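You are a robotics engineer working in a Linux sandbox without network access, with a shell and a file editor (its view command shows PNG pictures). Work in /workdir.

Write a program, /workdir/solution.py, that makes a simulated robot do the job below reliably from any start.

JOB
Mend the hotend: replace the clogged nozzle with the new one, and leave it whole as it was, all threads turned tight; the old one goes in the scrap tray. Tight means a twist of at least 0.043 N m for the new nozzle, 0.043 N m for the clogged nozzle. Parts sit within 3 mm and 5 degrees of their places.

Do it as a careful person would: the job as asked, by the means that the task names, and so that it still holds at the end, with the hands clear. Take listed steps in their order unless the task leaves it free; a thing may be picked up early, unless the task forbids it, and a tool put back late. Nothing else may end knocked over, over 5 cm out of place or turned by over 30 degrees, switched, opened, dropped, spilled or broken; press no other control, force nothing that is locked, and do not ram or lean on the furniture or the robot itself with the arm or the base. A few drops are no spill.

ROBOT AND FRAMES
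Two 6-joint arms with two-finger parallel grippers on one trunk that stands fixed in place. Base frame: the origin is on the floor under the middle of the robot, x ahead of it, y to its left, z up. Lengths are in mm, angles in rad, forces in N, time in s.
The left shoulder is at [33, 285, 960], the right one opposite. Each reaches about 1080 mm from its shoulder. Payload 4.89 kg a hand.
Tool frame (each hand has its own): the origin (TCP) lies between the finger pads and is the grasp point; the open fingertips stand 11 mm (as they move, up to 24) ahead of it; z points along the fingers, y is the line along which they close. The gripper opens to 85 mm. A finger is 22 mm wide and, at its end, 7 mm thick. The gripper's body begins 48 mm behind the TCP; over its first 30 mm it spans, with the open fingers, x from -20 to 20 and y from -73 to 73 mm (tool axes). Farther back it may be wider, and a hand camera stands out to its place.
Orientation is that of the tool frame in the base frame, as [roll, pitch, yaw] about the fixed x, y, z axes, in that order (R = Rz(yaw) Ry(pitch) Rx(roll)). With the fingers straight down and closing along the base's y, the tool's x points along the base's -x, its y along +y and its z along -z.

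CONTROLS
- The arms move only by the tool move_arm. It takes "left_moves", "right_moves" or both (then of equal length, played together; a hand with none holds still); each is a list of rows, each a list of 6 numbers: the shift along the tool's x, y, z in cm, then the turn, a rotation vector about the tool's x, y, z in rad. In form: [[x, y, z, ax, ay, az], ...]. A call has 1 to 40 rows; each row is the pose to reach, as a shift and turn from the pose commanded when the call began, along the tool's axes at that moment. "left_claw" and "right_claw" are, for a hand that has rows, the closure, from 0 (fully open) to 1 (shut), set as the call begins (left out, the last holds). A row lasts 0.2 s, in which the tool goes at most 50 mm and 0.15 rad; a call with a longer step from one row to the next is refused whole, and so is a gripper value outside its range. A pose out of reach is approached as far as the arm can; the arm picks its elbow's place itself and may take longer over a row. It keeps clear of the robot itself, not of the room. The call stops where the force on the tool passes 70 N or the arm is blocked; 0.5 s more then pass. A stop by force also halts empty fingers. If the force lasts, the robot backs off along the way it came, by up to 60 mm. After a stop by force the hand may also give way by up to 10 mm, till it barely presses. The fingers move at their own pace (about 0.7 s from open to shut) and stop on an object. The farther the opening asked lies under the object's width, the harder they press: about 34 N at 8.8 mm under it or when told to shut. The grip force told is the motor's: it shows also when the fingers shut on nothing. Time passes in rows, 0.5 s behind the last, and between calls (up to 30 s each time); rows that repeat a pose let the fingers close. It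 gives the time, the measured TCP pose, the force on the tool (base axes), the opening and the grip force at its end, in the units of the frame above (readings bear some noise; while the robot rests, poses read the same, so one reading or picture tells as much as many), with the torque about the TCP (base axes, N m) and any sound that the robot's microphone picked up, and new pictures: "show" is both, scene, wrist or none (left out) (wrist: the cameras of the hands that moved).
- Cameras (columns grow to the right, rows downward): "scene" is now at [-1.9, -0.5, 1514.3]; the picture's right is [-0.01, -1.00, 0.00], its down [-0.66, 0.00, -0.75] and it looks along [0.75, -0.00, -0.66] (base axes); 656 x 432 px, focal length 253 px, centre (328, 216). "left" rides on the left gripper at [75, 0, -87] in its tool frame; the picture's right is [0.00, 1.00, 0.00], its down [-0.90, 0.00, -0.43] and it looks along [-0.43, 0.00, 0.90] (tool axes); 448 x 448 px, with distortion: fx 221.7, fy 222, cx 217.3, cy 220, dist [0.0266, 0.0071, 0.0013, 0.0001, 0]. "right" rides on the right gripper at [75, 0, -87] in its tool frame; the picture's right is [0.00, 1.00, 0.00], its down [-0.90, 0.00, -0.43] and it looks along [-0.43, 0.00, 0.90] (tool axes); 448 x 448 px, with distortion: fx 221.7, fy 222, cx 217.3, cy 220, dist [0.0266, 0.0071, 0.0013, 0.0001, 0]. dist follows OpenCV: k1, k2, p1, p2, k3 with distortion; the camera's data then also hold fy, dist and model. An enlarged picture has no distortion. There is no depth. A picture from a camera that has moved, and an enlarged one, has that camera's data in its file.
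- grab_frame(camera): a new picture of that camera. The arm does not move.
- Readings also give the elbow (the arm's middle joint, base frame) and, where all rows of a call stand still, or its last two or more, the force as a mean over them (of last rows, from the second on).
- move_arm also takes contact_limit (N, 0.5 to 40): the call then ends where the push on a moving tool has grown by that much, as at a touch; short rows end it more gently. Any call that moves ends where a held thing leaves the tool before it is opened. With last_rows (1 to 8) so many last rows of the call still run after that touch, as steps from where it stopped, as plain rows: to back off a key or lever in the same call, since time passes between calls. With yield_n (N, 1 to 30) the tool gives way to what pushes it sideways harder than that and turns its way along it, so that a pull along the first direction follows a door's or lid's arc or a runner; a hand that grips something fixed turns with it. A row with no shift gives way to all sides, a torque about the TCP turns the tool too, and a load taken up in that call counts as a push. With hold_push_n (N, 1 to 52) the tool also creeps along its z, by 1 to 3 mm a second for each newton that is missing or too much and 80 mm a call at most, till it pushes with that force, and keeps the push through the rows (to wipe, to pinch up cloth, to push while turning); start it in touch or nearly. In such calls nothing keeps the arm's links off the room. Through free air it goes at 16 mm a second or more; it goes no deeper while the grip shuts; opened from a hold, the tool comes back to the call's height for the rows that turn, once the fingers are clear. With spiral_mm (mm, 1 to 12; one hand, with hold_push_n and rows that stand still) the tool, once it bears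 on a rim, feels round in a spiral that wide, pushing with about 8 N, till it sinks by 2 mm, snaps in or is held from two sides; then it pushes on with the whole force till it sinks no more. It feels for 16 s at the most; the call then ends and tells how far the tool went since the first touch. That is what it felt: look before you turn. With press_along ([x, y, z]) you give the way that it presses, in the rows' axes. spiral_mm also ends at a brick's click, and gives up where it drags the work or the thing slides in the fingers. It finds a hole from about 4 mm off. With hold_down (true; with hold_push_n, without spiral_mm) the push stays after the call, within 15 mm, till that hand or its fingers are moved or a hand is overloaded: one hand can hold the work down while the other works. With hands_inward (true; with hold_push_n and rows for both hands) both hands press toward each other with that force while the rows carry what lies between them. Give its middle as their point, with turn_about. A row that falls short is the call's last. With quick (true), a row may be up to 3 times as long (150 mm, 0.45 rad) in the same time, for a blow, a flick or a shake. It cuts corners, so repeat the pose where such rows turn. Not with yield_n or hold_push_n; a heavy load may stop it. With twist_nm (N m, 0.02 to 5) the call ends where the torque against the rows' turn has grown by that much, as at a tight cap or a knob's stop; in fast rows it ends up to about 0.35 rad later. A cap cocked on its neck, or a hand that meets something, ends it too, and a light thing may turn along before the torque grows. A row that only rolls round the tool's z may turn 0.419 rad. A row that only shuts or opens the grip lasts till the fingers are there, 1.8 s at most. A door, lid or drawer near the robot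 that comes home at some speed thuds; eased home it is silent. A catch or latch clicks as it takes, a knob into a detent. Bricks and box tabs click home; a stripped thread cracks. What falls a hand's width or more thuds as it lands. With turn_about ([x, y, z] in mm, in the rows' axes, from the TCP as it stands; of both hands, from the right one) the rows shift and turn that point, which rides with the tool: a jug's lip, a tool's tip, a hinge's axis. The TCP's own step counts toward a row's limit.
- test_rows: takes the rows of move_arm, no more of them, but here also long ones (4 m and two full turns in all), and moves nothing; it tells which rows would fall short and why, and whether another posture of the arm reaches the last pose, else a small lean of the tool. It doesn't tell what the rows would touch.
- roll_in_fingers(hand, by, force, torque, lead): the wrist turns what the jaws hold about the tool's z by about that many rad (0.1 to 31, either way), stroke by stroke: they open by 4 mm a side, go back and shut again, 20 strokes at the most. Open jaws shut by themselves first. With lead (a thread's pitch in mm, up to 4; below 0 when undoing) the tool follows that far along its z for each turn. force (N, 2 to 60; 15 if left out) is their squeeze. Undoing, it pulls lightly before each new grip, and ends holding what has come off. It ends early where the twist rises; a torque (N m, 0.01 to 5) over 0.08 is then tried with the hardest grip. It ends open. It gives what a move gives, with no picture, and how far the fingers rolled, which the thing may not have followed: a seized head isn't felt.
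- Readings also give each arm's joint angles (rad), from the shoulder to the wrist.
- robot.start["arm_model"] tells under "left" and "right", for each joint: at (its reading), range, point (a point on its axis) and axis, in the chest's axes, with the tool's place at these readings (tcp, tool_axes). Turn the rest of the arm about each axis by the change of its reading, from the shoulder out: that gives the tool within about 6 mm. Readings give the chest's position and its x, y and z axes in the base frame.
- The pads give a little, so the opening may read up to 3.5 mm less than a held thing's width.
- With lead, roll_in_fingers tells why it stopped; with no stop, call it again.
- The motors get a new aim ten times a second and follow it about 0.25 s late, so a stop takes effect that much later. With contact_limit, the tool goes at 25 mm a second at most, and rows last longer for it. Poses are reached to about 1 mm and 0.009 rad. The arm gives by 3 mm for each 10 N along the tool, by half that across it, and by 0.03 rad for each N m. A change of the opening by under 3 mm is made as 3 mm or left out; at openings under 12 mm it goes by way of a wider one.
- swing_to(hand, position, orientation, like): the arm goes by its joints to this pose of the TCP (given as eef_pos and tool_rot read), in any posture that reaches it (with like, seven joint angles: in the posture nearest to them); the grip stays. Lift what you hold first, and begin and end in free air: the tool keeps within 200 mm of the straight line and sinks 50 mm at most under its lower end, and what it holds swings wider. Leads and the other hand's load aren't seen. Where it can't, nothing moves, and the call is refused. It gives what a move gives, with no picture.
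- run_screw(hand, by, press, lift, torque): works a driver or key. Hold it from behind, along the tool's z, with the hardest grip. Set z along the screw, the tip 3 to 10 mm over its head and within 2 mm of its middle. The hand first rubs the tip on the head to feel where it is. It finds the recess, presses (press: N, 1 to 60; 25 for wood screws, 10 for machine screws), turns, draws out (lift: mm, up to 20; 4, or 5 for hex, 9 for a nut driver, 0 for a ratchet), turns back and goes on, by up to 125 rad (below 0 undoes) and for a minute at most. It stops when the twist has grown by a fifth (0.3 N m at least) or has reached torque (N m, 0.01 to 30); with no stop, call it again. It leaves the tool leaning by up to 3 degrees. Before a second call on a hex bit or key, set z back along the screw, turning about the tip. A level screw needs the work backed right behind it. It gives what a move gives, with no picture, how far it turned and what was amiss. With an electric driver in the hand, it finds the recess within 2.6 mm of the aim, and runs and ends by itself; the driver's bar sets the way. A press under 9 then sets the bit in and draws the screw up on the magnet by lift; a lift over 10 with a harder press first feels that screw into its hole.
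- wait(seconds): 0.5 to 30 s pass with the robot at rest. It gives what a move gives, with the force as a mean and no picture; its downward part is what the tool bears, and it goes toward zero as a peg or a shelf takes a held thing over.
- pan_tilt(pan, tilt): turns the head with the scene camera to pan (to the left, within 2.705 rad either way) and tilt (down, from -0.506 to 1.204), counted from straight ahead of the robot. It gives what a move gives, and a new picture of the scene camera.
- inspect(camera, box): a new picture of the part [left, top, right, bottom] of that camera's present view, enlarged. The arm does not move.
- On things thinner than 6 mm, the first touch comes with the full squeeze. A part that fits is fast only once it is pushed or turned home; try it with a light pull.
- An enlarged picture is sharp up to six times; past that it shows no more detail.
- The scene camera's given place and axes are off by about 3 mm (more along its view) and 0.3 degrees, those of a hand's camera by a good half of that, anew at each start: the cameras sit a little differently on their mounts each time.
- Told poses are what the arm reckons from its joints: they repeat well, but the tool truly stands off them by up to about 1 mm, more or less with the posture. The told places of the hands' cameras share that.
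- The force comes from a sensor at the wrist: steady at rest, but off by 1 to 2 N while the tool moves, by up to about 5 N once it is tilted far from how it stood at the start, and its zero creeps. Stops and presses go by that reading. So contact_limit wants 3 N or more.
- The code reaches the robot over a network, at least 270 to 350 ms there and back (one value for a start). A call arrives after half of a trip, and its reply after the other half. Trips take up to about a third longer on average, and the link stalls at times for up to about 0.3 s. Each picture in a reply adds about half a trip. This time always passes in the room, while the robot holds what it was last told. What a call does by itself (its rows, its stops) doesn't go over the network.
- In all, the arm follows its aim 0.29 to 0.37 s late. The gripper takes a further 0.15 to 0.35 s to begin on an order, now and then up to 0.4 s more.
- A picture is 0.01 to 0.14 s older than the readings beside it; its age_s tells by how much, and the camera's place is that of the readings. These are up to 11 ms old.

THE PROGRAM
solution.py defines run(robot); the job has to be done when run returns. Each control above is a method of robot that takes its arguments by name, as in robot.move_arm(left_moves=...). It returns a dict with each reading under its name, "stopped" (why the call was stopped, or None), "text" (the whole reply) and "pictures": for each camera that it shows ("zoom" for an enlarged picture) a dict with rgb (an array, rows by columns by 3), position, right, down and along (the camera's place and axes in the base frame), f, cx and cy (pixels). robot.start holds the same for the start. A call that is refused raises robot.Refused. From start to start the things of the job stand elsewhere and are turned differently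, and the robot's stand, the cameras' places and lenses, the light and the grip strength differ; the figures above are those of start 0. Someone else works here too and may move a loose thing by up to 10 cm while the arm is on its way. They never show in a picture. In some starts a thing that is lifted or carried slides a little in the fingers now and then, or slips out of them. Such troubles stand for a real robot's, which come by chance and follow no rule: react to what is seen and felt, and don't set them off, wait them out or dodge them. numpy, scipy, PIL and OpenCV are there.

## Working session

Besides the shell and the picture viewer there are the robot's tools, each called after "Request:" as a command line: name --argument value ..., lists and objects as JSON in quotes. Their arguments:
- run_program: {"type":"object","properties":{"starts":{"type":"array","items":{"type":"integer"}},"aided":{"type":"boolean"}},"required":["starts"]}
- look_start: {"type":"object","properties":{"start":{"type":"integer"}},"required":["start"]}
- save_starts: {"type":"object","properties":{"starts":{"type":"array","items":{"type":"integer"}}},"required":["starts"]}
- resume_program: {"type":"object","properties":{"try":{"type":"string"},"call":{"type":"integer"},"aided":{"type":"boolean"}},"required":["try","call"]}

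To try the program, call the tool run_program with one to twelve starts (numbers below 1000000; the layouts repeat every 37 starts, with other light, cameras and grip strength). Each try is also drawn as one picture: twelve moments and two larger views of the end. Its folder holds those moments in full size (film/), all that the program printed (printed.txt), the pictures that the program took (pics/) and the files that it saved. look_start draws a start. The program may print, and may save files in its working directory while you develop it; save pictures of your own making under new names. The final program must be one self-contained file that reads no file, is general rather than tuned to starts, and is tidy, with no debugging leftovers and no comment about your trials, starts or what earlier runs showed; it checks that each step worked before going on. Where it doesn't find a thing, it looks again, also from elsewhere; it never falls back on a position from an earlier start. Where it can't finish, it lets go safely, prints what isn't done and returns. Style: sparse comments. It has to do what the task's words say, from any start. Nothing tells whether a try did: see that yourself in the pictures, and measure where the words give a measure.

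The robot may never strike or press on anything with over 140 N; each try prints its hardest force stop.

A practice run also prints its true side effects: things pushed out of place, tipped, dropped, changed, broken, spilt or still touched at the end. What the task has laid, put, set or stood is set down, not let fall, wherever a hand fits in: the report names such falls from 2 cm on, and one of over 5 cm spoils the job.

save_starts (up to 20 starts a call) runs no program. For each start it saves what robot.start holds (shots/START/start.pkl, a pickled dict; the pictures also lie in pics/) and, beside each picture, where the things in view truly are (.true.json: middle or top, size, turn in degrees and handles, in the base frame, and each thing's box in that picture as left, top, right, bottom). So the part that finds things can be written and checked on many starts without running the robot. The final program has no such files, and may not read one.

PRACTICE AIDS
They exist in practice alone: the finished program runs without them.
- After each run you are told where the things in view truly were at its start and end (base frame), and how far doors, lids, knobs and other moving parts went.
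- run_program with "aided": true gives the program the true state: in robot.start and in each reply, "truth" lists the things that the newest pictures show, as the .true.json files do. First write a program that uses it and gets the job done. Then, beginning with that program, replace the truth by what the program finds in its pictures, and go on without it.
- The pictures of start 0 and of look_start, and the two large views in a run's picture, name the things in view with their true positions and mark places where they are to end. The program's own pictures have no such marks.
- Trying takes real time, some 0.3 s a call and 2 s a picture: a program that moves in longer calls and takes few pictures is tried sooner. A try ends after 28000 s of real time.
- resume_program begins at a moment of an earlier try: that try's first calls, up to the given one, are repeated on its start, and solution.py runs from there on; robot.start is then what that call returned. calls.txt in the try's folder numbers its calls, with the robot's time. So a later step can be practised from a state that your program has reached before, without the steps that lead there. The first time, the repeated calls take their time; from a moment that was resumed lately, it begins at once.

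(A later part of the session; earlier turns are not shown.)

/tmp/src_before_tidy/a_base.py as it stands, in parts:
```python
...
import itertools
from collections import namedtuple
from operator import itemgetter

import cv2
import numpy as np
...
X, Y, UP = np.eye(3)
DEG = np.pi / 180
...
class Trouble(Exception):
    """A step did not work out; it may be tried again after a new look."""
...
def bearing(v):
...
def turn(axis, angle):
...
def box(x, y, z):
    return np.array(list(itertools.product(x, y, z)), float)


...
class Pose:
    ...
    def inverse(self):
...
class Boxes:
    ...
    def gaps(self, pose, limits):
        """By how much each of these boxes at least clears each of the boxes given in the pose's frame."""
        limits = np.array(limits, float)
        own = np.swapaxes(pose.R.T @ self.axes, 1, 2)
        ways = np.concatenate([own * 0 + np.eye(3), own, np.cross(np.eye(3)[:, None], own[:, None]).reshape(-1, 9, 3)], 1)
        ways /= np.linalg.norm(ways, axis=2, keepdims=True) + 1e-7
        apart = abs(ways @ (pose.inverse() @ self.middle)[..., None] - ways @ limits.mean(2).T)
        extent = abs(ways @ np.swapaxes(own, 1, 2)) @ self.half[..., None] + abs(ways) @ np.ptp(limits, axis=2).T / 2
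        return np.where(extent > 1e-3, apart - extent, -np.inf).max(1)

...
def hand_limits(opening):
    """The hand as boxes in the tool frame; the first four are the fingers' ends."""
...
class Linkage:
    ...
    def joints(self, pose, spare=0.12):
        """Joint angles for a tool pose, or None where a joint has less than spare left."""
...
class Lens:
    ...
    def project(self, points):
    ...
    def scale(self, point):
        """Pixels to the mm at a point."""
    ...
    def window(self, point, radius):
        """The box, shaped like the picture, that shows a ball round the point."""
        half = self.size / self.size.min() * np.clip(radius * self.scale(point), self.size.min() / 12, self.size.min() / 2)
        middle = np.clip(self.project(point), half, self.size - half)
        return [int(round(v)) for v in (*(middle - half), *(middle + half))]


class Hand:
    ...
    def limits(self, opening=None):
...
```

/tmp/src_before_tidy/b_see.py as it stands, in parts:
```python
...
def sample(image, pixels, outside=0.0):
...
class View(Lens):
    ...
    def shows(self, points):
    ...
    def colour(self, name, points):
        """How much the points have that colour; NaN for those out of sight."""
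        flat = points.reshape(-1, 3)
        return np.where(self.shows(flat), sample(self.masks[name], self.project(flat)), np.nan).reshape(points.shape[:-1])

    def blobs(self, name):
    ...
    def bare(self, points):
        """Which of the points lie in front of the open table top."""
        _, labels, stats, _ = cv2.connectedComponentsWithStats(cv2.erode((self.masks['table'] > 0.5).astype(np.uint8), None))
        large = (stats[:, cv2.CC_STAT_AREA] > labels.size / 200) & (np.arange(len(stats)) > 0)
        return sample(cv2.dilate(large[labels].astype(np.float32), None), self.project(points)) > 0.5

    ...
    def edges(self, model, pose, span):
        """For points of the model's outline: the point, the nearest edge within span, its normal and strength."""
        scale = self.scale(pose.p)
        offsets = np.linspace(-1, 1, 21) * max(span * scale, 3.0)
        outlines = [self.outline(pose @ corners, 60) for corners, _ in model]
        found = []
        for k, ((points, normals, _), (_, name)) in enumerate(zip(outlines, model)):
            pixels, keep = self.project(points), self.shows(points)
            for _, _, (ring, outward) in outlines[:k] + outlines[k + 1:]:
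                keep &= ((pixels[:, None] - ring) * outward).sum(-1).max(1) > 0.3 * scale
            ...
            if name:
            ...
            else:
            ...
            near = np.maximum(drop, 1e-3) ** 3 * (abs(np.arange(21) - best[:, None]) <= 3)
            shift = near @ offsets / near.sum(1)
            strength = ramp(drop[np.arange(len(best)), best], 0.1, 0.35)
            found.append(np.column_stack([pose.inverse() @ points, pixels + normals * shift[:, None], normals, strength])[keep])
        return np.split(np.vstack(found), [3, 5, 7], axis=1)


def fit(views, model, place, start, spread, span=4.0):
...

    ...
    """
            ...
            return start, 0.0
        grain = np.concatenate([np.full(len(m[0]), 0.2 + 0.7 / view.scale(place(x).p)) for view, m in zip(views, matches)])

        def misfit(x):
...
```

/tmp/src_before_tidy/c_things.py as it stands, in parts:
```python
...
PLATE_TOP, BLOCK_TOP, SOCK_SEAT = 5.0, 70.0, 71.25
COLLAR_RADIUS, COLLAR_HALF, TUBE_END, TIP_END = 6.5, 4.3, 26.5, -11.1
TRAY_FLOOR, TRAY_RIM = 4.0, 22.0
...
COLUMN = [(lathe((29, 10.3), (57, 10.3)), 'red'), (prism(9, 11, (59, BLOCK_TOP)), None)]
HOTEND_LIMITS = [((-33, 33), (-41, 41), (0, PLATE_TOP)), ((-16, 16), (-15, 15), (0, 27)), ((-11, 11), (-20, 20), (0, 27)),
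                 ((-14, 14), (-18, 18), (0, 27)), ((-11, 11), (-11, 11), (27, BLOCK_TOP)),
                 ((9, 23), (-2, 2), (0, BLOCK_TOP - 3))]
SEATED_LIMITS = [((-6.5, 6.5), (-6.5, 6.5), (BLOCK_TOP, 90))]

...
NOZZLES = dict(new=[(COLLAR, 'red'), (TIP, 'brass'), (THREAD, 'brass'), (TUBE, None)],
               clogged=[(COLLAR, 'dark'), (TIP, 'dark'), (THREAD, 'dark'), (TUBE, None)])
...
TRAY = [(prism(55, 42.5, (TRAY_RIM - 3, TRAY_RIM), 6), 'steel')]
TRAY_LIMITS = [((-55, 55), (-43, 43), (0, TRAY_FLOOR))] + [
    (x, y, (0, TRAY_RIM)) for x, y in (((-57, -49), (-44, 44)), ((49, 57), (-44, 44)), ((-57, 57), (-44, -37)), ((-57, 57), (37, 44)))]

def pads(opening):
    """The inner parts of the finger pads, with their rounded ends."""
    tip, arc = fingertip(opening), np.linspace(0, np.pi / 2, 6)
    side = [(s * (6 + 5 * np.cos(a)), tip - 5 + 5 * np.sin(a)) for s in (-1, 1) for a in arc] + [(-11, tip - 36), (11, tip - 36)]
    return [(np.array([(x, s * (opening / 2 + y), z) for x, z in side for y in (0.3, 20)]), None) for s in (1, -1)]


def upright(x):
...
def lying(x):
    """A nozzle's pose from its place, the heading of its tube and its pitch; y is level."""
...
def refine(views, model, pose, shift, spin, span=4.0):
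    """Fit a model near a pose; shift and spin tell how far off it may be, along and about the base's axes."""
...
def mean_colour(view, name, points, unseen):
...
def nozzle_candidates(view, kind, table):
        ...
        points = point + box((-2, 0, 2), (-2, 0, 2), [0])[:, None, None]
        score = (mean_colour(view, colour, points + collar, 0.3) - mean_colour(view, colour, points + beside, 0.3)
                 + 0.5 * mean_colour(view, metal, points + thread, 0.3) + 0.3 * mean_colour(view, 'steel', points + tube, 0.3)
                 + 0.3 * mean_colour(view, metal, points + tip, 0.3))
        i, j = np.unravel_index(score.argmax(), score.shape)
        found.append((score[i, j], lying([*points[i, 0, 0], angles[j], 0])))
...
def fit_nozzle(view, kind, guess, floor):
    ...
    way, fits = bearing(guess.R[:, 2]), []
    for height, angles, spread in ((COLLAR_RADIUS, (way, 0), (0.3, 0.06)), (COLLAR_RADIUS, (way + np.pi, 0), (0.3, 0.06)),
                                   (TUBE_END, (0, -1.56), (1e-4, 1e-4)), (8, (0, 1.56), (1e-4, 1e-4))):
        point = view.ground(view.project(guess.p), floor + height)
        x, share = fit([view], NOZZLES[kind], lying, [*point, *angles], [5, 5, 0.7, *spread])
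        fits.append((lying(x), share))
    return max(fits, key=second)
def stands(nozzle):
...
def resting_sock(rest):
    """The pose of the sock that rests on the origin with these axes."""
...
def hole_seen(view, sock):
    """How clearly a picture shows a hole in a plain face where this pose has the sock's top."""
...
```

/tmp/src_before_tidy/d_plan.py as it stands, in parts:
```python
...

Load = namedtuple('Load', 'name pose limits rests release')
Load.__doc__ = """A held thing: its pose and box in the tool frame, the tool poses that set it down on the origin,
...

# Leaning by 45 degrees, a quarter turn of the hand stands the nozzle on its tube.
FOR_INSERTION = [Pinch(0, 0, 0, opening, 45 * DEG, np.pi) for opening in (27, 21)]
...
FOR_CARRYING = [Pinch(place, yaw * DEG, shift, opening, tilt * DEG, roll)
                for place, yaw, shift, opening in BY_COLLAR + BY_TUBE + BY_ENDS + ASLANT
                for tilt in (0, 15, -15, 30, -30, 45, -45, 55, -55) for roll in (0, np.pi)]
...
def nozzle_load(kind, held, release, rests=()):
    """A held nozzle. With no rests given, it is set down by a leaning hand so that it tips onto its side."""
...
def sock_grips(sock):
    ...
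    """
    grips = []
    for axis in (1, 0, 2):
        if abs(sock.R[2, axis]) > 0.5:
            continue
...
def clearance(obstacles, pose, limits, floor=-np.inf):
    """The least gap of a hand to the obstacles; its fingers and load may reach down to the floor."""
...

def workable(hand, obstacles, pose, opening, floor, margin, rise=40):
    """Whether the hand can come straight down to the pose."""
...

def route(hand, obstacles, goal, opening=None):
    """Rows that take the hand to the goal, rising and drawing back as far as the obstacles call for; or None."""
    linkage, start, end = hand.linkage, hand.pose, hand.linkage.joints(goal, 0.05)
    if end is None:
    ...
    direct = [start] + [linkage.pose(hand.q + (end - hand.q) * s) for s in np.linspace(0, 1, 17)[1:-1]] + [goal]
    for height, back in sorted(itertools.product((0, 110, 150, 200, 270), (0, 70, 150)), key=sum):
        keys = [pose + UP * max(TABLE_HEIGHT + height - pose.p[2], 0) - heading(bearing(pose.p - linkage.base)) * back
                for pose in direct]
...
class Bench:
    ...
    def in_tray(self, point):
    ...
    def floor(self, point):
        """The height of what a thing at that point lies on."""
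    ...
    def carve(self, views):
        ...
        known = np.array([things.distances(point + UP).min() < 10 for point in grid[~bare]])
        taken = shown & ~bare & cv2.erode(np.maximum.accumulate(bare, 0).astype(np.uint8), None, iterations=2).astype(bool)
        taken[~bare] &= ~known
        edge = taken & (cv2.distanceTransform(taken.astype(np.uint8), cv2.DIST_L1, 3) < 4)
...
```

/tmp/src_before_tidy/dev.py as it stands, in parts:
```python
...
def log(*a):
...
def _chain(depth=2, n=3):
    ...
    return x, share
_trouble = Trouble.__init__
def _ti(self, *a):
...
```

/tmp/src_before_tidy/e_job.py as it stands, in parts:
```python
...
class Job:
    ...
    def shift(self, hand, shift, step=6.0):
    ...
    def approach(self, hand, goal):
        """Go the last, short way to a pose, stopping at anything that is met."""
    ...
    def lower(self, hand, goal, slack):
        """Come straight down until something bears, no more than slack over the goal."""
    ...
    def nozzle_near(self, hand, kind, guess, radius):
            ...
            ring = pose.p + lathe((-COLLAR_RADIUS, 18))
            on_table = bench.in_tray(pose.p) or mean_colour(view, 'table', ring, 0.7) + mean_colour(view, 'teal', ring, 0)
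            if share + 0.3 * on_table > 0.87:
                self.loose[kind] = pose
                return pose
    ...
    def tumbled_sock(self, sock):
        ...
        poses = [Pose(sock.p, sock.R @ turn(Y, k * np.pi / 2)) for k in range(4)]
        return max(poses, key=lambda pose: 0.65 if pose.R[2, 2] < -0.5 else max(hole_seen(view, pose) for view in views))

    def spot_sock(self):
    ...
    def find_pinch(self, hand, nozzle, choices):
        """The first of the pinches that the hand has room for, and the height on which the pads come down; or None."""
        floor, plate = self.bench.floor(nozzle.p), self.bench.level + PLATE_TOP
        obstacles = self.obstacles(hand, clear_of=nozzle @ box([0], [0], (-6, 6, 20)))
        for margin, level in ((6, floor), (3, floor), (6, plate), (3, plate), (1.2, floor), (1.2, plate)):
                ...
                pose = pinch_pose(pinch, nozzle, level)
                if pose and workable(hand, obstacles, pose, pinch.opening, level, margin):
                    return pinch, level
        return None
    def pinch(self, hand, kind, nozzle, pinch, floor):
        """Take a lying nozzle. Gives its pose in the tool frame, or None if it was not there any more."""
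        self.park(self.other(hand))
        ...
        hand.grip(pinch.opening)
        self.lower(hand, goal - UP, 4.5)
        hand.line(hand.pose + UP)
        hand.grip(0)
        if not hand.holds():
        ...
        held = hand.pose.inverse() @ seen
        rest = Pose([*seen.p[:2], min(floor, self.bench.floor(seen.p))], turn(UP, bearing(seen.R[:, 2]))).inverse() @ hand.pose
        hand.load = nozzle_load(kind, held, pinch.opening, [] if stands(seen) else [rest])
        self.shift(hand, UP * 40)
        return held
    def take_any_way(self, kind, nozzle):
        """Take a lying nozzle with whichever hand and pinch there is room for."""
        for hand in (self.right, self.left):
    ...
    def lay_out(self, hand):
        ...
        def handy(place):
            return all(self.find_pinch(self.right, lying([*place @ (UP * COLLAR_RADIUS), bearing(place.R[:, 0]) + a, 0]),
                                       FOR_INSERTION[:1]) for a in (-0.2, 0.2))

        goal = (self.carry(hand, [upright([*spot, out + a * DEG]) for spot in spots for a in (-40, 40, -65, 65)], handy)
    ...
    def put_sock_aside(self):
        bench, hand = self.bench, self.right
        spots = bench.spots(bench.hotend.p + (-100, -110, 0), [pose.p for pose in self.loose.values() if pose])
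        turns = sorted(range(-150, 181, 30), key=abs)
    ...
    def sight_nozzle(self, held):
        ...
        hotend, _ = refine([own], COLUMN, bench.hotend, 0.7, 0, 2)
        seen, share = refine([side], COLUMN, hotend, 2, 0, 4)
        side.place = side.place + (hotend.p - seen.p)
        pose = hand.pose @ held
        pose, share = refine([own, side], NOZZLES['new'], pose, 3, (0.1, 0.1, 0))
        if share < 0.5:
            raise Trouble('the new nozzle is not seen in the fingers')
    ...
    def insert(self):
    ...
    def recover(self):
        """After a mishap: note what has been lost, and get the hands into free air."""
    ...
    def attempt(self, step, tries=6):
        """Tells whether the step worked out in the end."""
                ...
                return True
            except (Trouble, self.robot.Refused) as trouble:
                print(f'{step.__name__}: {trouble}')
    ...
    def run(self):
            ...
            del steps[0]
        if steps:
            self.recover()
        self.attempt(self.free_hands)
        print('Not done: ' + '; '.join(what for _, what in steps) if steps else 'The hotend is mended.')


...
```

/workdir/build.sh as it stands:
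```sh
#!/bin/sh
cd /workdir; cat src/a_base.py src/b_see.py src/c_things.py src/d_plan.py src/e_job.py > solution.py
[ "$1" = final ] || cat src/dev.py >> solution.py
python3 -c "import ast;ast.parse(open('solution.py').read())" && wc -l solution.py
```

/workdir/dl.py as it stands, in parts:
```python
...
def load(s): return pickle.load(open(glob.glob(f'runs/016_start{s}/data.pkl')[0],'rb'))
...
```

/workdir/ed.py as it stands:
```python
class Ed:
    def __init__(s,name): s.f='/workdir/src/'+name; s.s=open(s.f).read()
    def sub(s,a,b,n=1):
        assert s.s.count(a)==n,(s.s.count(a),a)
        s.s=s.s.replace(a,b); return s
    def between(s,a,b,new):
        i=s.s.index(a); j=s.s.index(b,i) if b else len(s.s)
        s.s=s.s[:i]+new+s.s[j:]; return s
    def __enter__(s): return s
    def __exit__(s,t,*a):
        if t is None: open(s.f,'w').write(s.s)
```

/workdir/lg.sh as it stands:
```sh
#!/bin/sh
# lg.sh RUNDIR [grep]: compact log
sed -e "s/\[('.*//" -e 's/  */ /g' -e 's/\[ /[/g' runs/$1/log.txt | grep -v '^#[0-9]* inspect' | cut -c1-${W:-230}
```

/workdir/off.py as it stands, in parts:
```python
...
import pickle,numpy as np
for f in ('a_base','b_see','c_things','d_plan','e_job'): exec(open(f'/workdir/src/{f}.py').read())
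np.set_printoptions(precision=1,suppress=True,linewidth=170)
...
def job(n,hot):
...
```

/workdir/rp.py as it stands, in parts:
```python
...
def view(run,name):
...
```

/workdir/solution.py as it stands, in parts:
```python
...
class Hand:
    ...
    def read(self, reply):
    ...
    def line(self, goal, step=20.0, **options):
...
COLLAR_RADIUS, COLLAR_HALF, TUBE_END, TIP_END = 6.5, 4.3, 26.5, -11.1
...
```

```bash
cd /workdir; cat > /tmp/tidy.py <<'EOF'
import sys; sys.path.insert(0,'/workdir')
from ed import Ed
with Ed('a_base.py') as e:
    e.sub("from collections import namedtuple\nfrom operator import itemgetter\n", "from operator import itemgetter\nfrom typing import NamedTuple\n")
    e.sub("""        ways = np.concatenate([own * 0 + np.eye(3), own, np.cross(np.eye(3)[:, None], own[:, None]).reshape(-1, 9, 3)], 1)
""", """        crossed = np.cross(np.eye(3)[:, None], own[:, None]).reshape(-1, 9, 3)
        ways = np.concatenate([np.broadcast_to(np.eye(3), own.shape), own, crossed], 1)
""")
    e.sub("""        half = self.size / self.size.min() * np.clip(radius * self.scale(point), self.size.min() / 12, self.size.min() / 2)
""", """        half = self.size * np.clip(radius * self.scale(point) / self.size.min(), 1 / 12, 1 / 2)
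""")
    e.s = e.s.rstrip('\n') + '\n\n\n'
with Ed('b_see.py') as e:
    e.sub("""        return np.where(self.shows(flat), sample(self.masks[name], self.project(flat)), np.nan).reshape(points.shape[:-1])
""", """        values = np.where(self.shows(flat), sample(self.masks[name], self.project(flat)), np.nan)
        return values.reshape(points.shape[:-1])
""")
    e.sub("""        _, labels, stats, _ = cv2.connectedComponentsWithStats(cv2.erode((self.masks['table'] > 0.5).astype(np.uint8), None))
""", """        table = cv2.erode((self.masks['table'] > 0.5).astype(np.uint8), None)
        _, labels, stats, _ = cv2.connectedComponentsWithStats(table)
""")
    e.sub("""            shift = near @ offsets / near.sum(1)
""", """            edge = pixels + normals * (near @ offsets / near.sum(1))[:, None]
""")
    e.sub("pixels + normals * shift[:, None], normals, strength", "edge, normals, strength")
    e.sub("""        grain = np.concatenate([np.full(len(m[0]), 0.2 + 0.7 / view.scale(place(x).p)) for view, m in zip(views, matches)])
""", """        grain = np.repeat([0.2 + 0.7 / view.scale(place(x).p) for view in views], [len(m[0]) for m in matches])
""")
    e.s = e.s.rstrip('\n') + '\n\n\n'
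with Ed('c_things.py') as e:
    e.between("HOTEND_LIMITS =", "SEATED_LIMITS", """HOTEND_LIMITS = [((-33, 33), (-41, 41), (0, PLATE_TOP)), ((-16, 16), (-15, 15), (0, 27)),
                 ((-11, 11), (-20, 20), (0, 27)), ((-14, 14), (-18, 18), (0, 27)),
                 ((-11, 11), (-11, 11), (27, BLOCK_TOP)), ((9, 23), (-2, 2), (0, BLOCK_TOP - 3))]
""")
    e.between("TRAY_LIMITS =", "\n\ndef pads", """TRAY_LIMITS = [((-55, 55), (-43, 43), (0, TRAY_FLOOR)),
               ((-57, -49), (-44, 44), (0, TRAY_RIM)), ((49, 57), (-44, 44), (0, TRAY_RIM)),
               ((-57, 57), (-44, -37), (0, TRAY_RIM)), ((-57, 57), (37, 44), (0, TRAY_RIM))]
""")
    e.sub(""" for s in (-1, 1) for a in arc] + [(-11, tip - 36), (11, tip - 36)]
""", """ for s in (-1, 1) for a in arc]
    side += [(-11, tip - 36), (11, tip - 36)]
""")
    e.sub("""        score = (mean_colour(view, colour, points + collar, 0.3) - mean_colour(view, colour, points + beside, 0.3)
                 + 0.5 * mean_colour(view, metal, points + thread, 0.3) + 0.3 * mean_colour(view, 'steel', points + tube, 0.3)
                 + 0.3 * mean_colour(view, metal, points + tip, 0.3))
""", """        score = sum(weight * mean_colour(view, name, points + part, 0.3) for weight, name, part in (
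            (1, colour, collar), (-1, colour, beside), (0.5, metal, thread), (0.3, metal, tip), (0.3, 'steel', tube)))
""")
    e.sub("""    for height, angles, spread in ((COLLAR_RADIUS, (way, 0), (0.3, 0.06)), (COLLAR_RADIUS, (way + np.pi, 0), (0.3, 0.06)),
                                   (TUBE_END, (0, -1.56), (1e-4, 1e-4)), (8, (0, 1.56), (1e-4, 1e-4))):
""", """    for height, angles, spread in ((COLLAR_RADIUS, (way, 0), (0.3, 0.06)),
                                   (COLLAR_RADIUS, (way + np.pi, 0), (0.3, 0.06)),
                                   (TUBE_END, (0, -1.56), (1e-4, 1e-4)),
                                   (8, (0, 1.56), (1e-4, 1e-4))):
""")
    e.s = e.s.rstrip('\n') + '\n\n\n'
with Ed('d_plan.py') as e:
    e.between("Load = namedtuple", "# Leaning by 45", '''class Load(NamedTuple):
    """A held thing."""
    name: str
    pose: Pose  # in the tool frame
    limits: np.ndarray  # its box in the tool frame
    rests: list  # tool poses that set it down on the origin
    release: float  # the opening that frees it


class Pinch(NamedTuple):
    """A way to take a lying nozzle."""
    place: float  # along the nozzle
    yaw: float  # from square across it
    shift: float  # of the pads' middle
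    opening: float
    tilt: float  # about the line of closing
    roll: float


''')
    e.sub("""    grips = []
    for axis in (1, 0, 2):""", """    grips = []
    leans = (0, 0, 16), (55, np.pi, 24.5), (45, np.pi, 24.5), (35, 0, 24.5), (20, 0, 20), (20, np.pi, 20)
    for axis in (1, 0, 2):""")
    e.sub("""itertools.product(
                ((0, 0, 16), (55, np.pi, 24.5), (45, np.pi, 24.5), (35, 0, 24.5), (20, 0, 20), (20, np.pi, 20)), (-1, 1)):""", "itertools.product(leans, (-1, 1)):")
    e.between("def workable(", "def route(", '''def workable(hand, obstacles, pose, opening, floor, margin):
    """Whether the hand can come straight down to the pose."""
    return (all(hand.linkage.joints(pose + UP * z) is not None for z in (0, 40))
            and all(clearance(obstacles, pose + UP * z, hand.limits(opening), floor) > margin for z in (0, 20, 40)))


def closes_freely(obstacles, pose, opening, floor):
    """Whether the fingers get from that opening to a nozzle's width without sweeping anything along."""
    return all(clearance(obstacles, pose, hand_limits(width), floor) > 0
               for width in np.arange(opening - 7, 2 * COLLAR_RADIUS, -7))


''')
    e.sub("""        taken = shown & ~bare & cv2.erode(np.maximum.accumulate(bare, 0).astype(np.uint8), None, iterations=2).astype(bool)
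""", """        past_edge = cv2.erode(np.maximum.accumulate(bare, 0).astype(np.uint8), None, iterations=2).astype(bool)
        taken = shown & ~bare & past_edge
""")
    e.s = e.s.rstrip('\n') + '\n\n\n'
with Ed('e_job.py') as e:
    e.sub("""            on_table = bench.in_tray(pose.p) or mean_colour(view, 'table', ring, 0.7) + mean_colour(view, 'teal', ring, 0)
            if share + 0.3 * on_table > 0.87:
""", """            on_table = mean_colour(view, 'table', ring, 0.7) + mean_colour(view, 'teal', ring, 0)
            if share + 0.3 * (bench.in_tray(pose.p) or on_table) > 0.87:
""")
    e.sub("""        return max(poses, key=lambda pose: 0.65 if pose.R[2, 2] < -0.5 else max(hole_seen(view, pose) for view in views))
""", """        scores = [0.65 if pose.R[2, 2] < -0.5 else max(hole_seen(view, pose) for view in views) for pose in poses]
        return poses[np.argmax(scores)]
""")
    e.sub("""        rest = Pose([*seen.p[:2], min(floor, self.bench.floor(seen.p))], turn(UP, bearing(seen.R[:, 2]))).inverse() @ hand.pose
        hand.load = nozzle_load(kind, held, pinch.opening, [] if stands(seen) else [rest])
""", """        foot = upright([*seen.p[:2], min(floor, self.bench.floor(seen.p)), bearing(seen.R[:, 2])])
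        hand.load = nozzle_load(kind, held, pinch.opening, [] if stands(seen) else [foot.inverse() @ hand.pose])
""")
    e.sub("""            return all(self.find_pinch(self.right, lying([*place @ (UP * COLLAR_RADIUS), bearing(place.R[:, 0]) + a, 0]),
                                       FOR_INSERTION[:1]) for a in (-0.2, 0.2))
""", """            collar, way = place @ (UP * COLLAR_RADIUS), bearing(place.R[:, 0])
            return all(self.find_pinch(self.right, lying([*collar, way + a, 0]), FOR_INSERTION[:1]) for a in (-0.2, 0.2))
""")
    e.sub("""                if pose and workable(hand, obstacles, pose, pinch.opening, level, margin):
""", """                if (pose and workable(hand, obstacles, pose, pinch.opening, level, margin)
                        and closes_freely(obstacles, pose, pinch.opening, level)):
""")
    e.sub("seen, share = refine([side], COLUMN", "seen, _ = refine([side], COLUMN")
    e.sub("""        pose = hand.pose @ held
        pose, share = refine([own, side], NOZZLES['new'], pose, 3, (0.1, 0.1, 0))
""", """        pose, share = refine([own, side], NOZZLES['new'], hand.pose @ held, 3, (0.1, 0.1, 0))
""")
    e.sub("except (Trouble, self.robot.Refused) as trouble:", "except (Trouble, self.robot.Refused, ValueError, IndexError) as trouble:")
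    e.sub("""        if steps:
            self.recover()
        self.attempt(self.free_hands)
        print('Not done: ' + '; '.join(what for _, what in steps) if steps else 'The hotend is mended.')
""", """        undone = [what for _, what in steps]
        if undone:
            self.attempt(self.recover, 1)
        if not self.attempt(self.free_hands):
            undone.append('clear the hands')
        print('Not done: ' + '; '.join(undone) if undone else 'The hotend is mended.')
""")
EOF
python3 /tmp/tidy.py && ./build.sh final && awk 'length>120{print NR": ("length") "$0}' solution.py; cat off.py | head -60
```

```text
1491 solution.py
1196: (121)             return all(self.find_pinch(self.right, lying([*collar, way + a, 0]), FOR_INSERTION[:1]) for a in (-0.2, 0.2))
# offline planning harness
import pickle,numpy as np
for f in ('a_base','b_see','c_things','d_plan','e_job'): exec(open(f'/workdir/src/{f}.py').read())
np.set_printoptions(precision=1,suppress=True,linewidth=170)
class Fake:
    class Refused(Exception): pass
    def __init__(s,n): s.start=pickle.load(open(f'/workdir/shots/{n}/start.pkl','rb'))
def job(n,hot):
    j=Job(Fake(n)); j.bench=Bench(upright([*hot,740,0]))
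    for h in j.hands: h.pose=PARKED[h.side]; h.q=h.linkage.joints(h.pose)
    return j
```

```bash
cd /workdir; python3 - <<'EOF'
from ed import Ed
with Ed('e_job.py') as e:
    e.sub("""            return all(self.find_pinch(self.right, lying([*collar, way + a, 0]), FOR_INSERTION[:1]) for a in (-0.2, 0.2))
""", """            nozzles = [lying([*collar, way + a, 0]) for a in (-0.2, 0.2)]
            return all(self.find_pinch(self.right, nozzle, FOR_INSERTION[:1]) for nozzle in nozzles)
""")
EOF
./build.sh final; cat rp.py; python3 - <<'EOF'
import ast,re,collections
s=open('/workdir/solution.py').read(); t=ast.parse(s)
defs=[]
for n in ast.walk(t):
    if isinstance(n,(ast.FunctionDef,ast.ClassDef)): defs.append(n.name)
for n in t.body:
    if isinstance(n,ast.Assign):
        for x in ast.walk(n.targets[0]):
            if isinstance(x,ast.Name): defs.append(x.id)
for d in defs:
    if not d.startswith('__') and len(re.findall(r'\b'+d+r'\b',s))<2: print('unused',d)
# unused locals
for f in ast.walk(t):
    if isinstance(f,ast.FunctionDef):
        st={x.id for x in ast.walk(f) if isinstance(x,ast.Name) and isinstance(x.ctx,ast.Store)}|{a.arg for a in f.args.args}
        ld={x.id for x in ast.walk(f) if isinstance(x,ast.Name) and isinstance(x.ctx,ast.Load)}
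        u=st-ld-{'_','self'}
        if u: print(f.name,u)
attrs=collections.Counter(x.attr for x in ast.walk(t) if isinstance(x,ast.Attribute) and isinstance(x.ctx,ast.Load))
print({x.attr for x in ast.walk(t) if isinstance(x,ast.Attribute) and isinstance(x.ctx,ast.Store)}-set(attrs))
EOF
```

```text
1492 solution.py
# offline: load pictures of a run
import json,numpy as np,cv2,glob
from PIL import Image
exec(open('src/a_base.py').read()); exec(open('src/b_see.py').read()); exec(open('src/c_things.py').read())
np.set_printoptions(precision=2,suppress=True,linewidth=170)
def pic(run,name):
    j=json.load(open(f'runs/{run}/pics/{name}.json')); rgb=np.array(Image.open(f'runs/{run}/pics/{name}.png').convert('RGB'))
    return j,rgb
def view(run,name):
    j,rgb=pic(run,name); v=View(dict(j,rgb=rgb)); v.rgb=rgb; return v
def draw(v,model,pose,im=None,col=(0,255,255)):
    if im is None: im=v.rgb.copy()
    for c,_ in model:
        h=cv2.convexHull(v.project(pose@c).astype(np.float32))
        cv2.polylines(im,[(h*16).astype(np.int32)],True,col,1,cv2.LINE_AA,4)
    return im
set()
```

```bash
cd /workdir; cat > /tmp/t22.py <<'EOF'
exec(open('/workdir/off.py').read())
import time
j=job(0,(823,-152))
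j.bench.sock=resting_sock(np.eye(3))+np.array([725,-268,740]); j.bench.seated=False
j.bench.tray=upright([902,-237,740,60*DEG])
for name,nz in (('standing',lying([866,-196,766.5,0,-1.56])),):
    for h in j.hands:
        t=time.time(); print(name,h.side,j.find_pinch(h,nz,FOR_CARRYING),round(time.time()-t,1))
EOF
python3 /tmp/t22.py
```

```text
standing left None 0.3
standing right None 0.5
```

```bash
cd /workdir; python3 - <<'EOF'
from ed import Ed
with Ed('e_job.py') as e:
    e.sub('''        """The first of the pinches that the hand has room for, and the height on which the pads come down; or None."""
        floor, plate = self.bench.floor(nozzle.p), self.bench.level + PLATE_TOP
''', '''        """The first of the pinches that the hand has room for, and the height to which the pads come down; or None."""
        floor, plate = self.bench.floor(nozzle.p), self.bench.level + PLATE_TOP
        if stands(nozzle):
            floor = nozzle.p[2] - COLLAR_HALF
''')
    e.sub('''        self.lower(hand, goal - UP, 4.5)
        hand.line(hand.pose + UP)
''', '''        if stands(seen):
            self.approach(hand, goal)
        else:
            self.lower(hand, goal - UP, 4.5)
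            hand.line(hand.pose + UP)
''')
    e.sub('"""Take a lying nozzle. Gives', '"""Take a loose nozzle. Gives')
    e.sub('"""Take a lying nozzle with whichever', '"""Take a loose nozzle with whichever')
with Ed('d_plan.py') as e:
    e.sub('"""A way to take a lying nozzle."""', '"""A way to take a loose nozzle."""')
EOF
python3 /tmp/t22.py; ./build.sh; cat src/faults.py >> solution.py
```

```text
standing left (Pinch(place=0, yaw=-0.7853981633974483, shift=0, opening=32, tilt=0.5235987755982988, roll=0), np.float64(762.2)) 0.1
standing right (Pinch(place=0, yaw=0.0, shift=0, opening=27, tilt=-0.2617993877991494, roll=0), np.float64(762.2)) 0.0
1562 solution.py
```

Request:
run_program --starts '[22,13]' --aided true

```text
start 22: the program ran to its end; ended at 747 s after 202 calls; force stops 0; side effects: none; picture: runs/027_start22/film.png
truly, at the start (base frame, mm): new nozzle middle [737.0, -126.0, 746.0], turned -9.0 degrees; silicone sock middle [823.0, -152.0, 811.0], turned -90.0 degrees; scrap top [902.0, -237.0, 744.0], turned 60.0 degrees; bearing pack middle [783.0, -402.0, 748.0], turned -6.0 degrees; brown mailer left inner wall middle [784.0, -500.0, 741.0], turned to 0.0 degrees (shut 90.0, open 0.0); brown mailer left front ear middle [704.0, -574.0, 741.0], turned to -0.0 degrees (shut 90.0, open 0.0); brown mailer left wall top middle [784.0, -532.0, 741.0], turned to 0.0 degrees (shut 90.0, open 0.0)
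truly, at the end (base frame, mm): new nozzle middle [823.0, -152.0, 807.0], turned -69.0 degrees; silicone sock middle [823.0, -152.0, 811.0], turned -90.0 degrees; scrap top [902.0, -237.0, 744.0], turned 60.0 degrees; brown mailer left front ear middle [704.0, -574.0, 741.0], turned to -0.0 degrees (shut 90.0, open 0.0); brown mailer front wall middle [703.0, -682.0, 741.0], turned to 0.0 degrees (shut 90.0, open 0.0); brown mailer left outer wall middle [784.0, -564.0, 741.0], turned to -0.0 degrees (shut 90.0, open 0.0); brown mailer left wall top middle [784.0, -532.0, 741.0], turned to 0.0 degrees (shut 90.0, open 0.0); brown mailer left inner wall middle [784.0, -500.0, 741.0], turned to 0.0 degrees (shut 90.0, open 0.0); brown mailer right front ear middle [704.0, -790.0, 741.0], turned to -0.0 degrees (shut 90.0, open 0.0); brown mailer middle [784.0, -682.0, 741.0], turned -90.0 degrees; bearing pack middle [783.0, -402.0, 748.0], turned -6.0 degrees
truly, parts that move: brown mailer left inner wall turns from 90 (shut) to 0 (open) degrees: 0 at the start, 0 to 0 on the way, 0 at the end; brown mailer left front ear turns from 90 (shut) to 0 (open) degrees: -0 at the start, -0 to -0 on the way, -0 at the end; brown mailer left wall top turns from 90 (shut) to 0 (open) degrees: 0 at the start, 0 to 0 on the way, 0 at the end; brown mailer front wall turns from 90 (shut) to 0 (open) degrees: 0 at the start, 0 to 0 on the way, 0 at the end; brown mailer left outer wall turns from 90 (shut) to 0 (open) degrees: -0 at the start, -0 to -0 on the way, -0 at the end; brown mailer right front ear turns from 90 (shut) to 0 (open) degrees: -0 at the start, -0 to -0 on the way, -0 at the end; brown mailer left back ear turns from 90 (shut) to 0 (open) degrees: 0 at the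 start, 0 to 0 on the way, 0 at the end; brown mailer left lid wing turns from 90 (shut) to 0 (open) degrees: 0 at the start, 0 to 0 on the way, 0 at the end
take_sock_off: the right arm stopped: INJECTED
remove_clogged: the right arm stopped: INJECTED
fit_new: the right arm stopped: INJECTED
put_sock_on: the right arm stopped: INJECTED
The hotend is mended.

start 13: the program ran to its end; ended at 1015 s after 316 calls; force stops 0; side effects: nz sock on the floor; picture: runs/027_start13/film.png
truly, at the start (base frame, mm): silicone sock middle [823.0, -52.0, 811.0], turned -90.0 degrees; scrap top [937.0, 81.0, 744.0], turned 156.0 degrees; bearing pack middle [783.0, -302.0, 748.0], turned -6.0 degrees; brown mailer left front ear middle [704.0, -474.0, 741.0], turned to -0.0 degrees (shut 90.0, open 0.0); brown mailer left inner wall middle [784.0, -400.0, 741.0], turned to 0.0 degrees (shut 90.0, open 0.0); brown mailer left wall top middle [784.0, -432.0, 741.0], turned to 0.0 degrees (shut 90.0, open 0.0)
truly, at the end (base frame, mm): new nozzle middle [823.0, -52.0, 807.0], turned -132.0 degrees; silicone sock middle [595.0, -221.0, 10.0], turned -89.0 degrees; scrap top [937.0, 81.0, 744.0], turned 156.0 degrees; brown mailer front wall middle [703.0, -582.0, 741.0], turned to 0.0 degrees (shut 90.0, open 0.0); brown mailer left front ear middle [704.0, -474.0, 741.0], turned to -0.0 degrees (shut 90.0, open 0.0); brown mailer right front ear middle [704.0, -690.0, 741.0], turned to -0.0 degrees (shut 90.0, open 0.0); brown mailer middle [784.0, -582.0, 741.0], turned -90.0 degrees; brown mailer left outer wall middle [784.0, -464.0, 741.0], turned to -0.0 degrees (shut 90.0, open 0.0); brown mailer right outer wall middle [784.0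, -700.0, 741.0], turned to -0.0 degrees (shut 90.0, open 0.0); brown mailer left wall top middle [784.0, -432.0, 741.0], turned to 0.0 degrees (shut 90.0, open 0.0); brown mailer right wall top middle [784.0, -732.0, 741.0], turned to 0.0 degrees (shut 90.0, open 0.0); brown mailer left inner wall middle [784.0, -400.0, 741.0], turned to 0.0 degrees (shut 90.0, open 0.0)
truly, parts that move: brown mailer left front ear turns from 90 (shut) to 0 (open) degrees: -0 at the start, -0 to -0 on the way, -0 at the end; brown mailer left inner wall turns from 90 (shut) to 0 (open) degrees: 0 at the start, 0 to 0 on the way, 0 at the end; brown mailer left wall top turns from 90 (shut) to 0 (open) degrees: 0 at the start, 0 to 0 on the way, 0 at the end; brown mailer front wall turns from 90 (shut) to 0 (open) degrees: 0 at the start, 0 to 0 on the way, 0 at the end; brown mailer right front ear turns from 90 (shut) to 0 (open) degrees: -0 at the start, -0 to -0 on the way, -0 at the end; brown mailer left outer wall turns from 90 (shut) to 0 (open) degrees: -0 at the start, -0 to -0 on the way, -0 at the end; brown mailer right outer wall turns from 90 (shut) to 0 (open) degrees: -0 at the start, -0 to -0 on the way, -0 at the end; brown mailer right wall top turns from 90 (shut) to 0 (open) degrees: 0 at the start, 0 to 0 on the way, 0 at the end
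take_sock_off: the right arm stopped: INJECTED
remove_clogged: the right arm stopped: INJECTED
fit_new: the right arm stopped: INJECTED
put_sock_on: the right arm stopped: INJECTED
put_sock_on: the sock is not to be found
put_sock_on: the sock is not to be found
put_sock_on: the sock is not to be found
put_sock_on: the sock is not to be found
put_sock_on: the sock is not to be found
Not done: put the sock back on
```

```bash
cd /workdir; W=190 ./lg.sh 027_start22 | sed -n '/FAULT carry<lay_in_tray/,/spot_nozzle<fetch_new/p' | head -50; echo; W=190 ./lg.sh 027_start13 | grep -v '^ fit' | grep -B8 -A8 'FAULT travel<push_sock_on'; grep -A3 -n 'FAULT travel<push_sock_on' runs/027_start13/log.txt >/dev/null; grep -n "silico" runs/027_start13/log.txt | sed -e 's/  */ /g' | cut -c1-200 | tail -32 | head -8
```

```text
!! FAULT carry<lay_in_tray [862.4 -196.1 889.5]
#52 248 R carry<lay_in_tray<remove_clogged [868.7 -202.5 890.4] F [-0.8 0.9 -0.6] tz -0.01 o 32.3 0.0 ['heard: thud'] 
#53 250 R carry<lay_in_tray<remove_clogged [868.7 -202.8 890.4] F [-0.8 1.2 -0.5] tz -0.02 o 0.0 26.1 
!! TROUBLE ('the right arm stopped: INJECTED',) carry<lay_in_tray<remove_clogged<attempt
#54 wait recover<attempt 
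#55 257 R face<sightings<spot_nozzle [846.6 -223.4 932.8] F [0.4 0.5 0. ] tz 0.0 o 60.2 0.0 
#57 263 R travel<park<hand_for [479.6 -569.6 1022.1] F [0.8 1.2 -0.8] tz 0.01 o 60.2 0.0 
#58 272 L face<spot_nozzle<remove_clogged [1010.7 -83.5 849.3] F [-0.2 -0.7 0.6] tz 0.11 o 85.1 0.0 
#60 283 L travel<park<hand_for [479.5 449.6 1018.6] F [0.3 -0.5 0.3] tz 0.01 o 85.1 0.0 
#61 grab_frame scene scene_views<survey<sightings 
#63 290 L face<overview<survey [809.2 -17.1 975.7] F [-0.3 0.2 0.6] tz 0.01 o 85.1 0.0 
#65 296 L travel<park<survey [480.6 450.8 1020. ] F [1. 0.3 0.2] tz 0.02 o 85.1 0.0 
#66 301 R face<overview<survey [809.7 -272.2 982.7] F [0.2 0.2 -1.2] tz 0.0 o 60.2 0.0 
 fit find_tray<chart [62, 64, 67] [899.8 -236.7 739.2] moved [-1.9 2.3 -0. ] turn 0.3 share 0.79
#68 307 R face<spot_nozzle<remove_clogged [586.3 -265.9 852.5] F [0.3 0.7 -0.9] tz -0.04 o 60.2 0.0 
#70 311 R face<spot_nozzle<remove_clogged [596.5 -210.2 853.6] F [-0.8 -0.1 -0.8] tz 0.03 o 60.2 0.0 
 fit nozzle_near<spot_nozzle [71] [601.7 -179.4 745.7] moved [-0.8 -0.4 0. ] turn 2.7 share 0.65
 fit nozzle_near<spot_nozzle [71] [599.3 -179.4 745.7] moved [-2.3 0.1 0. ] turn 4.9 share 0.74
#72 318 R travel<park<hand_for [479.4 -569.9 1019.5] F [-0.4 0.3 -0.4] tz 0.0 o 60.2 0.0 
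#73 323 R face<sightings<spot_nozzle [689.2 -177.4 926.2] F [0.6 -0.2 0.5] tz 0.06 o 60.2 0.3 
#75 327 R face<spot_nozzle<remove_clogged [534. -137.8 853.9] F [0.5 1. -0.1] tz 0.05 o 60.2 0.0 
#77 332 R face<spot_nozzle<remove_clogged [805.8 -44.5 853.4] F [-0.2 0.3 0.9] tz 0.0 o 60.2 0.1 
#79 336 R face<sightings<spot_nozzle [859.7 -85.7 926.7] F [0.1 0.6 -0.1] tz 0.02 o 60.2 0.1 
#81 341 R face<sightings<spot_nozzle [855.3 -265.9 926.3] F [0.2 0.5 0.7] tz 0.02 o 60.2 0.0 
#83 345 R face<spot_nozzle<remove_clogged [851. -213.2 853.6] F [1. 0.6 0.6] tz 0.07 o 60.2 0.1 
 fit nozzle_near<spot_nozzle [84] [864.1 -191.6 765.7] moved [-2. 0.1 0.1] turn 0.0 share 1.0
 fit nozzle_near<spot_nozzle [84] [864.1 -191.6 765.7] moved [-0. 0. 0.1] turn 0.0 share 1.0
#85 348 R face<spot_tray<remove_clogged [877.4 -259.3 929.1] F [-0.2 0.4 0.1] tz 0.0 o 60.2 0.0 
 fit find_tray<spot_tray [86] [900.2 -235.6 739.2] moved [-2.6 1.2 0. ] turn 0.1 share 0.92
#87 353 R travel<pinch<take_any_way [865.4 -191. 826.5] F [0.1 0.5 0.4] tz 0.01 o 40.0 0.0 
 fit nozzle_near<pinch [88] [864.1 -192.9 765.7] moved [-0.5 0.1 0.1] turn 0.0 share 0.97
 fit nozzle_near<pinch [88] [864.1 -192.9 765.7] moved [-0. 0. 0.1] turn 0.0 share 0.97
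#89 356 R grip<pinch<take_any_way [865.5 -191.1 826.7] F [-0.2 0.9 0.3] tz 0.03 o 26.9 0.1 
#90 360 R approach<pinch<take_any_way [864.8 -192.6 788.1] F [-0.3 0.1 1.3] tz 0.01 o 26.9 0.1 
#91 362 R grip<pinch<take_any_way [864.8 -192.5 788.2] F [-0.3 0.2 1.5] tz 0.02 o 12.8 31.7 
#92 364 R shift<pinch<take_any_way [864.8 -192.3 828.1] F [0.3 0.6 -0.7] tz 0.01 o 12.8 31.8 
#93 372 R carry<lay_in_tray<remove_clogged [885.2 -246. 818.8] F [-0.7 -0.1 0.3] tz -0.01 o 12.8 31.8 
 fit lay_in_tray<remove_clogged [94] [901.4 -236.2 739.2] moved [1.2 -0.6 0. ] turn 0.1 share 0.93
#95 374 R approach<lower<set_down [885.3 -246. 797.3] F [-0.6 0. 0.7] tz 0.0 o 12.8 31.7 
#96 378 R touch<lower<set_down [885.3 -245.4 784.1] F [-0.4 -0.2 1.3] tz 0.0 o 12.8 31.9 ['TOUCH'] 
#97 380 R let_go<set_down<lay_in_tray [885.2 -245.3 784.1] F [-1. 0.2 -0.2] tz -0.06 o 26.2 0.0 
#98 383 R shift<set_down<lay_in_tray [884.9 -245. 829.1] F [-0.9 0.4 -0.3] tz -0.1 o 26.9 0.0 
#99 385 R face<spot_nozzle<remove_clogged [867.9 -237.7 875. ] F [-0.7 0.3 -1.5] tz -0.02 o 59.5 0.1 
 fit nozzle_near<spot_nozzle [100] [885.9 -242.3 749.8] moved [1.1 -1.1 0.1] turn 3.2 share 0.88
 fit nozzle_near<spot_nozzle [100] [885.9 -242.3 749.8] moved [-0. 0. 0.1] turn 0.3 share 0.88
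 fit nozzle_near<spot_nozzle [100] [886.2 -241.8 749.7] moved [0.2 0.5 0.1] turn 1.8 share 0.6
#101 389 R face<spot_nozzle<fetch_new [724.9 -154. 853.5] F [0.2 0.1 -0.8] tz 0.02 o 59.5 0.1 

#168 660 R shift<tighten<fit_new [822.7 -52. 870.7] F [-0.1 1. -0.4] tz -0.04 o 26.4 0.0 
#169 664 R face<nozzle_height<tighten [789.7 -82.8 874.6] F [-1.9 -1. -0.9] tz -0.01 o 60.4 0.1 
#171 668 R face<spot_sock<lift_sock [719.8 -168.4 824.5] F [-0.5 0.6 -0.2] tz -0.01 o 60.4 0.1 
#173 670 R travel<lift_sock<put_sock_on [724.1 -168.5 807.5] F [-0.4 0.5 0.6] tz 0.0 o 45.2 0.1 
#174 674 R approach<lift_sock<put_sock_on [723.4 -169.2 765.4] F [0. 0.7 0.4] tz 0.0 o 45.2 0.0 
#175 676 R grip<lift_sock<put_sock_on [723.4 -169.1 765.8] F [-0.5 0.6 0.8] tz 0.0 o 20.4 4.3 
#176 679 R shift<lift_sock<put_sock_on [723.4 -169.2 801.5] F [-0.5 0.5 -0.8] tz -0.03 o 20.4 4.3 
#177 680 R travel<push_sock_on<put_sock_on [627.1 -205.2 801.1] F [-0.2 0.1 0. ] tz -0.02 o 20.4 4.5 
!! FAULT travel<push_sock_on [627.1 -205.2 801.1]
#178 682 R travel<push_sock_on<put_sock_on [668. -147.4 849.7] F [-0.2 0.4 0.2] tz -0.03 o 45.2 0.0 ['heard: thud'] 
#179 684 R travel<push_sock_on<put_sock_on [668.2 -147.6 849.7] F [-0.1 0.5 -0.4] tz -0.03 o 21.2 0.1 
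!! TROUBLE ('the right arm stopped: INJECTED',) travel<push_sock_on<put_sock_on<attempt
#180 wait recover<attempt 
#181 689 R face<spot_sock<lift_sock [666.9 -147.7 820.5] F [-0.5 0.8 0.2] tz -0.01 o 60.4 0.1 
#183 695 R face<sightings<spot_sock [646.9 -173.9 932.9] F [-1.5 -1.2 -0.6] tz -0.06 o 60.4 0.0 
#185 698 R face<spot_sock<lift_sock [769.2 -322.5 819.9] F [-1.9 -1.2 -0.2] tz -0.05 o 60.4 0.2 
#187 704 R travel<park<survey [479.3 -568.5 1019.8] F [0.5 0.6 -0.2] tz -0.02 o 60.4 0.0 
333:#256 inspect right sightings<spot_sock<lift_sock [('new no', [823.0, -52.0, 807.0]), ('silico', [595.0, -221.0, 10.0]), ('scrap ', [937.0, 81.0, 751.0])] 
335:#258 inspect right spot_sock<lift_sock<put_sock_on [('silico', [595.0, -221.0, 10.0]), ('scrap ', [937.0, 81.0, 751.0])] 
337:#259 wait recover<attempt [('silico', [595.0, -221.0, 10.0]), ('scrap ', [937.0, 81.0, 751.0])] 
339:#261 grab_frame scene scene_views<survey<attempt [('silico', [595.0, -221.0, 10.0])] 
340:#262 inspect scene scene_views<survey<attempt [('new no', [823.0, -52.0, 807.0]), ('silico', [595.0, -221.0, 10.0]), ('clogge', [929.0, 71.0, 751.0])] 
342:#264 inspect left overview<survey<attempt [('new no', [823.0, -52.0, 807.0]), ('silico', [595.0, -221.0, 10.0]), ('clogge', [929.0, 71.0, 751.0]), ('scrap ', [937.0, 81.0, 751.0])] 
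345:#267 inspect right overview<survey<attempt [('new no', [823.0, -52.0, 807.0]), ('silico', [595.0, -221.0, 10.0]), ('clogge', [929.0, 71.0, 751.0]), ('scrap ', [937.0, 81.0, 751.0])] 
348:#269 inspect right spot_sock<lift_sock<put_sock_on [('silico', [595.0, -221.0, 10.0]), ('scrap ', [937.0, 81.0, 751.0])] 
```

```bash
cd /workdir; python3 - <<'EOF'
from ed import Ed
with Ed('d_plan.py') as e:
    e.sub('''    """Rows that take the hand to the goal, rising and drawing back as far as the obstacles call for; or None."""
''', '''    """Rows that take the hand to the goal, or None. It rather rises than draws back toward the table's edge."""
''')
    e.sub('''    for height, back in sorted(itertools.product((0, 110, 150, 200, 270), (0, 70, 150)), key=sum):
''', '''    for height, back in sorted(itertools.product((0, 110, 150, 200, 270), (0, 70, 150)), key=lambda d: d[0] + 3 * d[1]):
''')
with Ed('e_job.py') as e:
    e.sub("(-100, -110, 0)", "(-75, -125, 0)")
EOF
./build.sh; awk 'length>120{print NR": ("length") "$0}' solution.py | head -3; cat solution.py | sed -n '/^def route/,/^class Bench/p'
```

```text
1562 solution.py
1510: (147)         if c not in ('follow', 'line', 'move', 'run', '_run', 'refine', '<listcomp>', '<genexpr>', 'picture', 'fit_nozzle', '_ff'): chain.append(c)
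1516: (148)         s._r = robot; s.start = robot.start; s.Refused = robot.Refused; s.n = 0; s.truth = robot.start.get('truth', []); s.cpu = time.process_time()
1528: (156)                 t = [l[:170] for l in r['text'].split('\n') if not l.startswith(('t:', 'left_', 'right_', 'chest', 'head pan')) and 'joints allow' not in l]
def route(hand, obstacles, goal, opening=None):
    """Rows that take the hand to the goal, or None. It rather rises than draws back toward the table's edge."""
    linkage, start, end = hand.linkage, hand.pose, hand.linkage.joints(goal, 0.05)
    if end is None:
        return None
    limits = hand.limits(max(opening or 0, hand.opening))
    at_start, at_goal = (min(clearance(obstacles, pose, limits), 25) for pose in (start, goal))
    direct = [start] + [linkage.pose(hand.q + (end - hand.q) * s) for s in np.linspace(0, 1, 17)[1:-1]] + [goal]
    for height, back in sorted(itertools.product((0, 110, 150, 200, 270), (0, 70, 150)), key=lambda d: d[0] + 3 * d[1]):
        keys = [pose + UP * max(TABLE_HEIGHT + height - pose.p[2], 0) - heading(bearing(pose.p - linkage.base)) * back
                for pose in direct]
        fine = [pose for a, b in zip([start] + keys, keys + [goal]) for pose in a.steps(b, 6, 0.02)]
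        rows, q = [start], hand.q
        for pose in fine:
            gone, left = np.dot(pose.apart(start), (1, 100)), np.dot(pose.apart(goal), (1, 100))
            if max(np.divide(pose.apart(rows[-1]), (np.clip(min(gone, left) / 2, 8, 36), 0.1))) < 1:
                continue
            q, before = linkage.joints(pose, 0.0), q
            wanted = min(20, 0.8 * at_start - 1 + gone / 8, 0.8 * at_goal - 1 + left / 8)
            if q is None or abs(q - before).max() > 0.6 or clearance(obstacles, pose, limits) < wanted:
                break
            rows.append(pose)
        else:
            return rows[1:] + [goal, goal]
    return None


class Bench:
```

```bash
cd /workdir; python3 - <<'EOF'
from ed import Ed
with Ed('dev.py') as e:
    e.sub("_trouble = Trouble.__init__", """_route = route
def route(hand, obstacles, goal, opening=None):
    rows = _route(hand, obstacles, goal, opening)
    if rows and hand.load:
        P = np.array([r.p for r in rows]); log('   route', hand.load.name, _chain(2, 2), 'back', round(min(hand.pose.p[0], goal.p[0]) - P[:, 0].min()), 'minx', round(P[:, 0].min()), 'top', round(P[:, 2].max()), 'rows', len(rows))
    return rows
_trouble = Trouble.__init__""")
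EOF
./build.sh
```

```text
1568 solution.py
```

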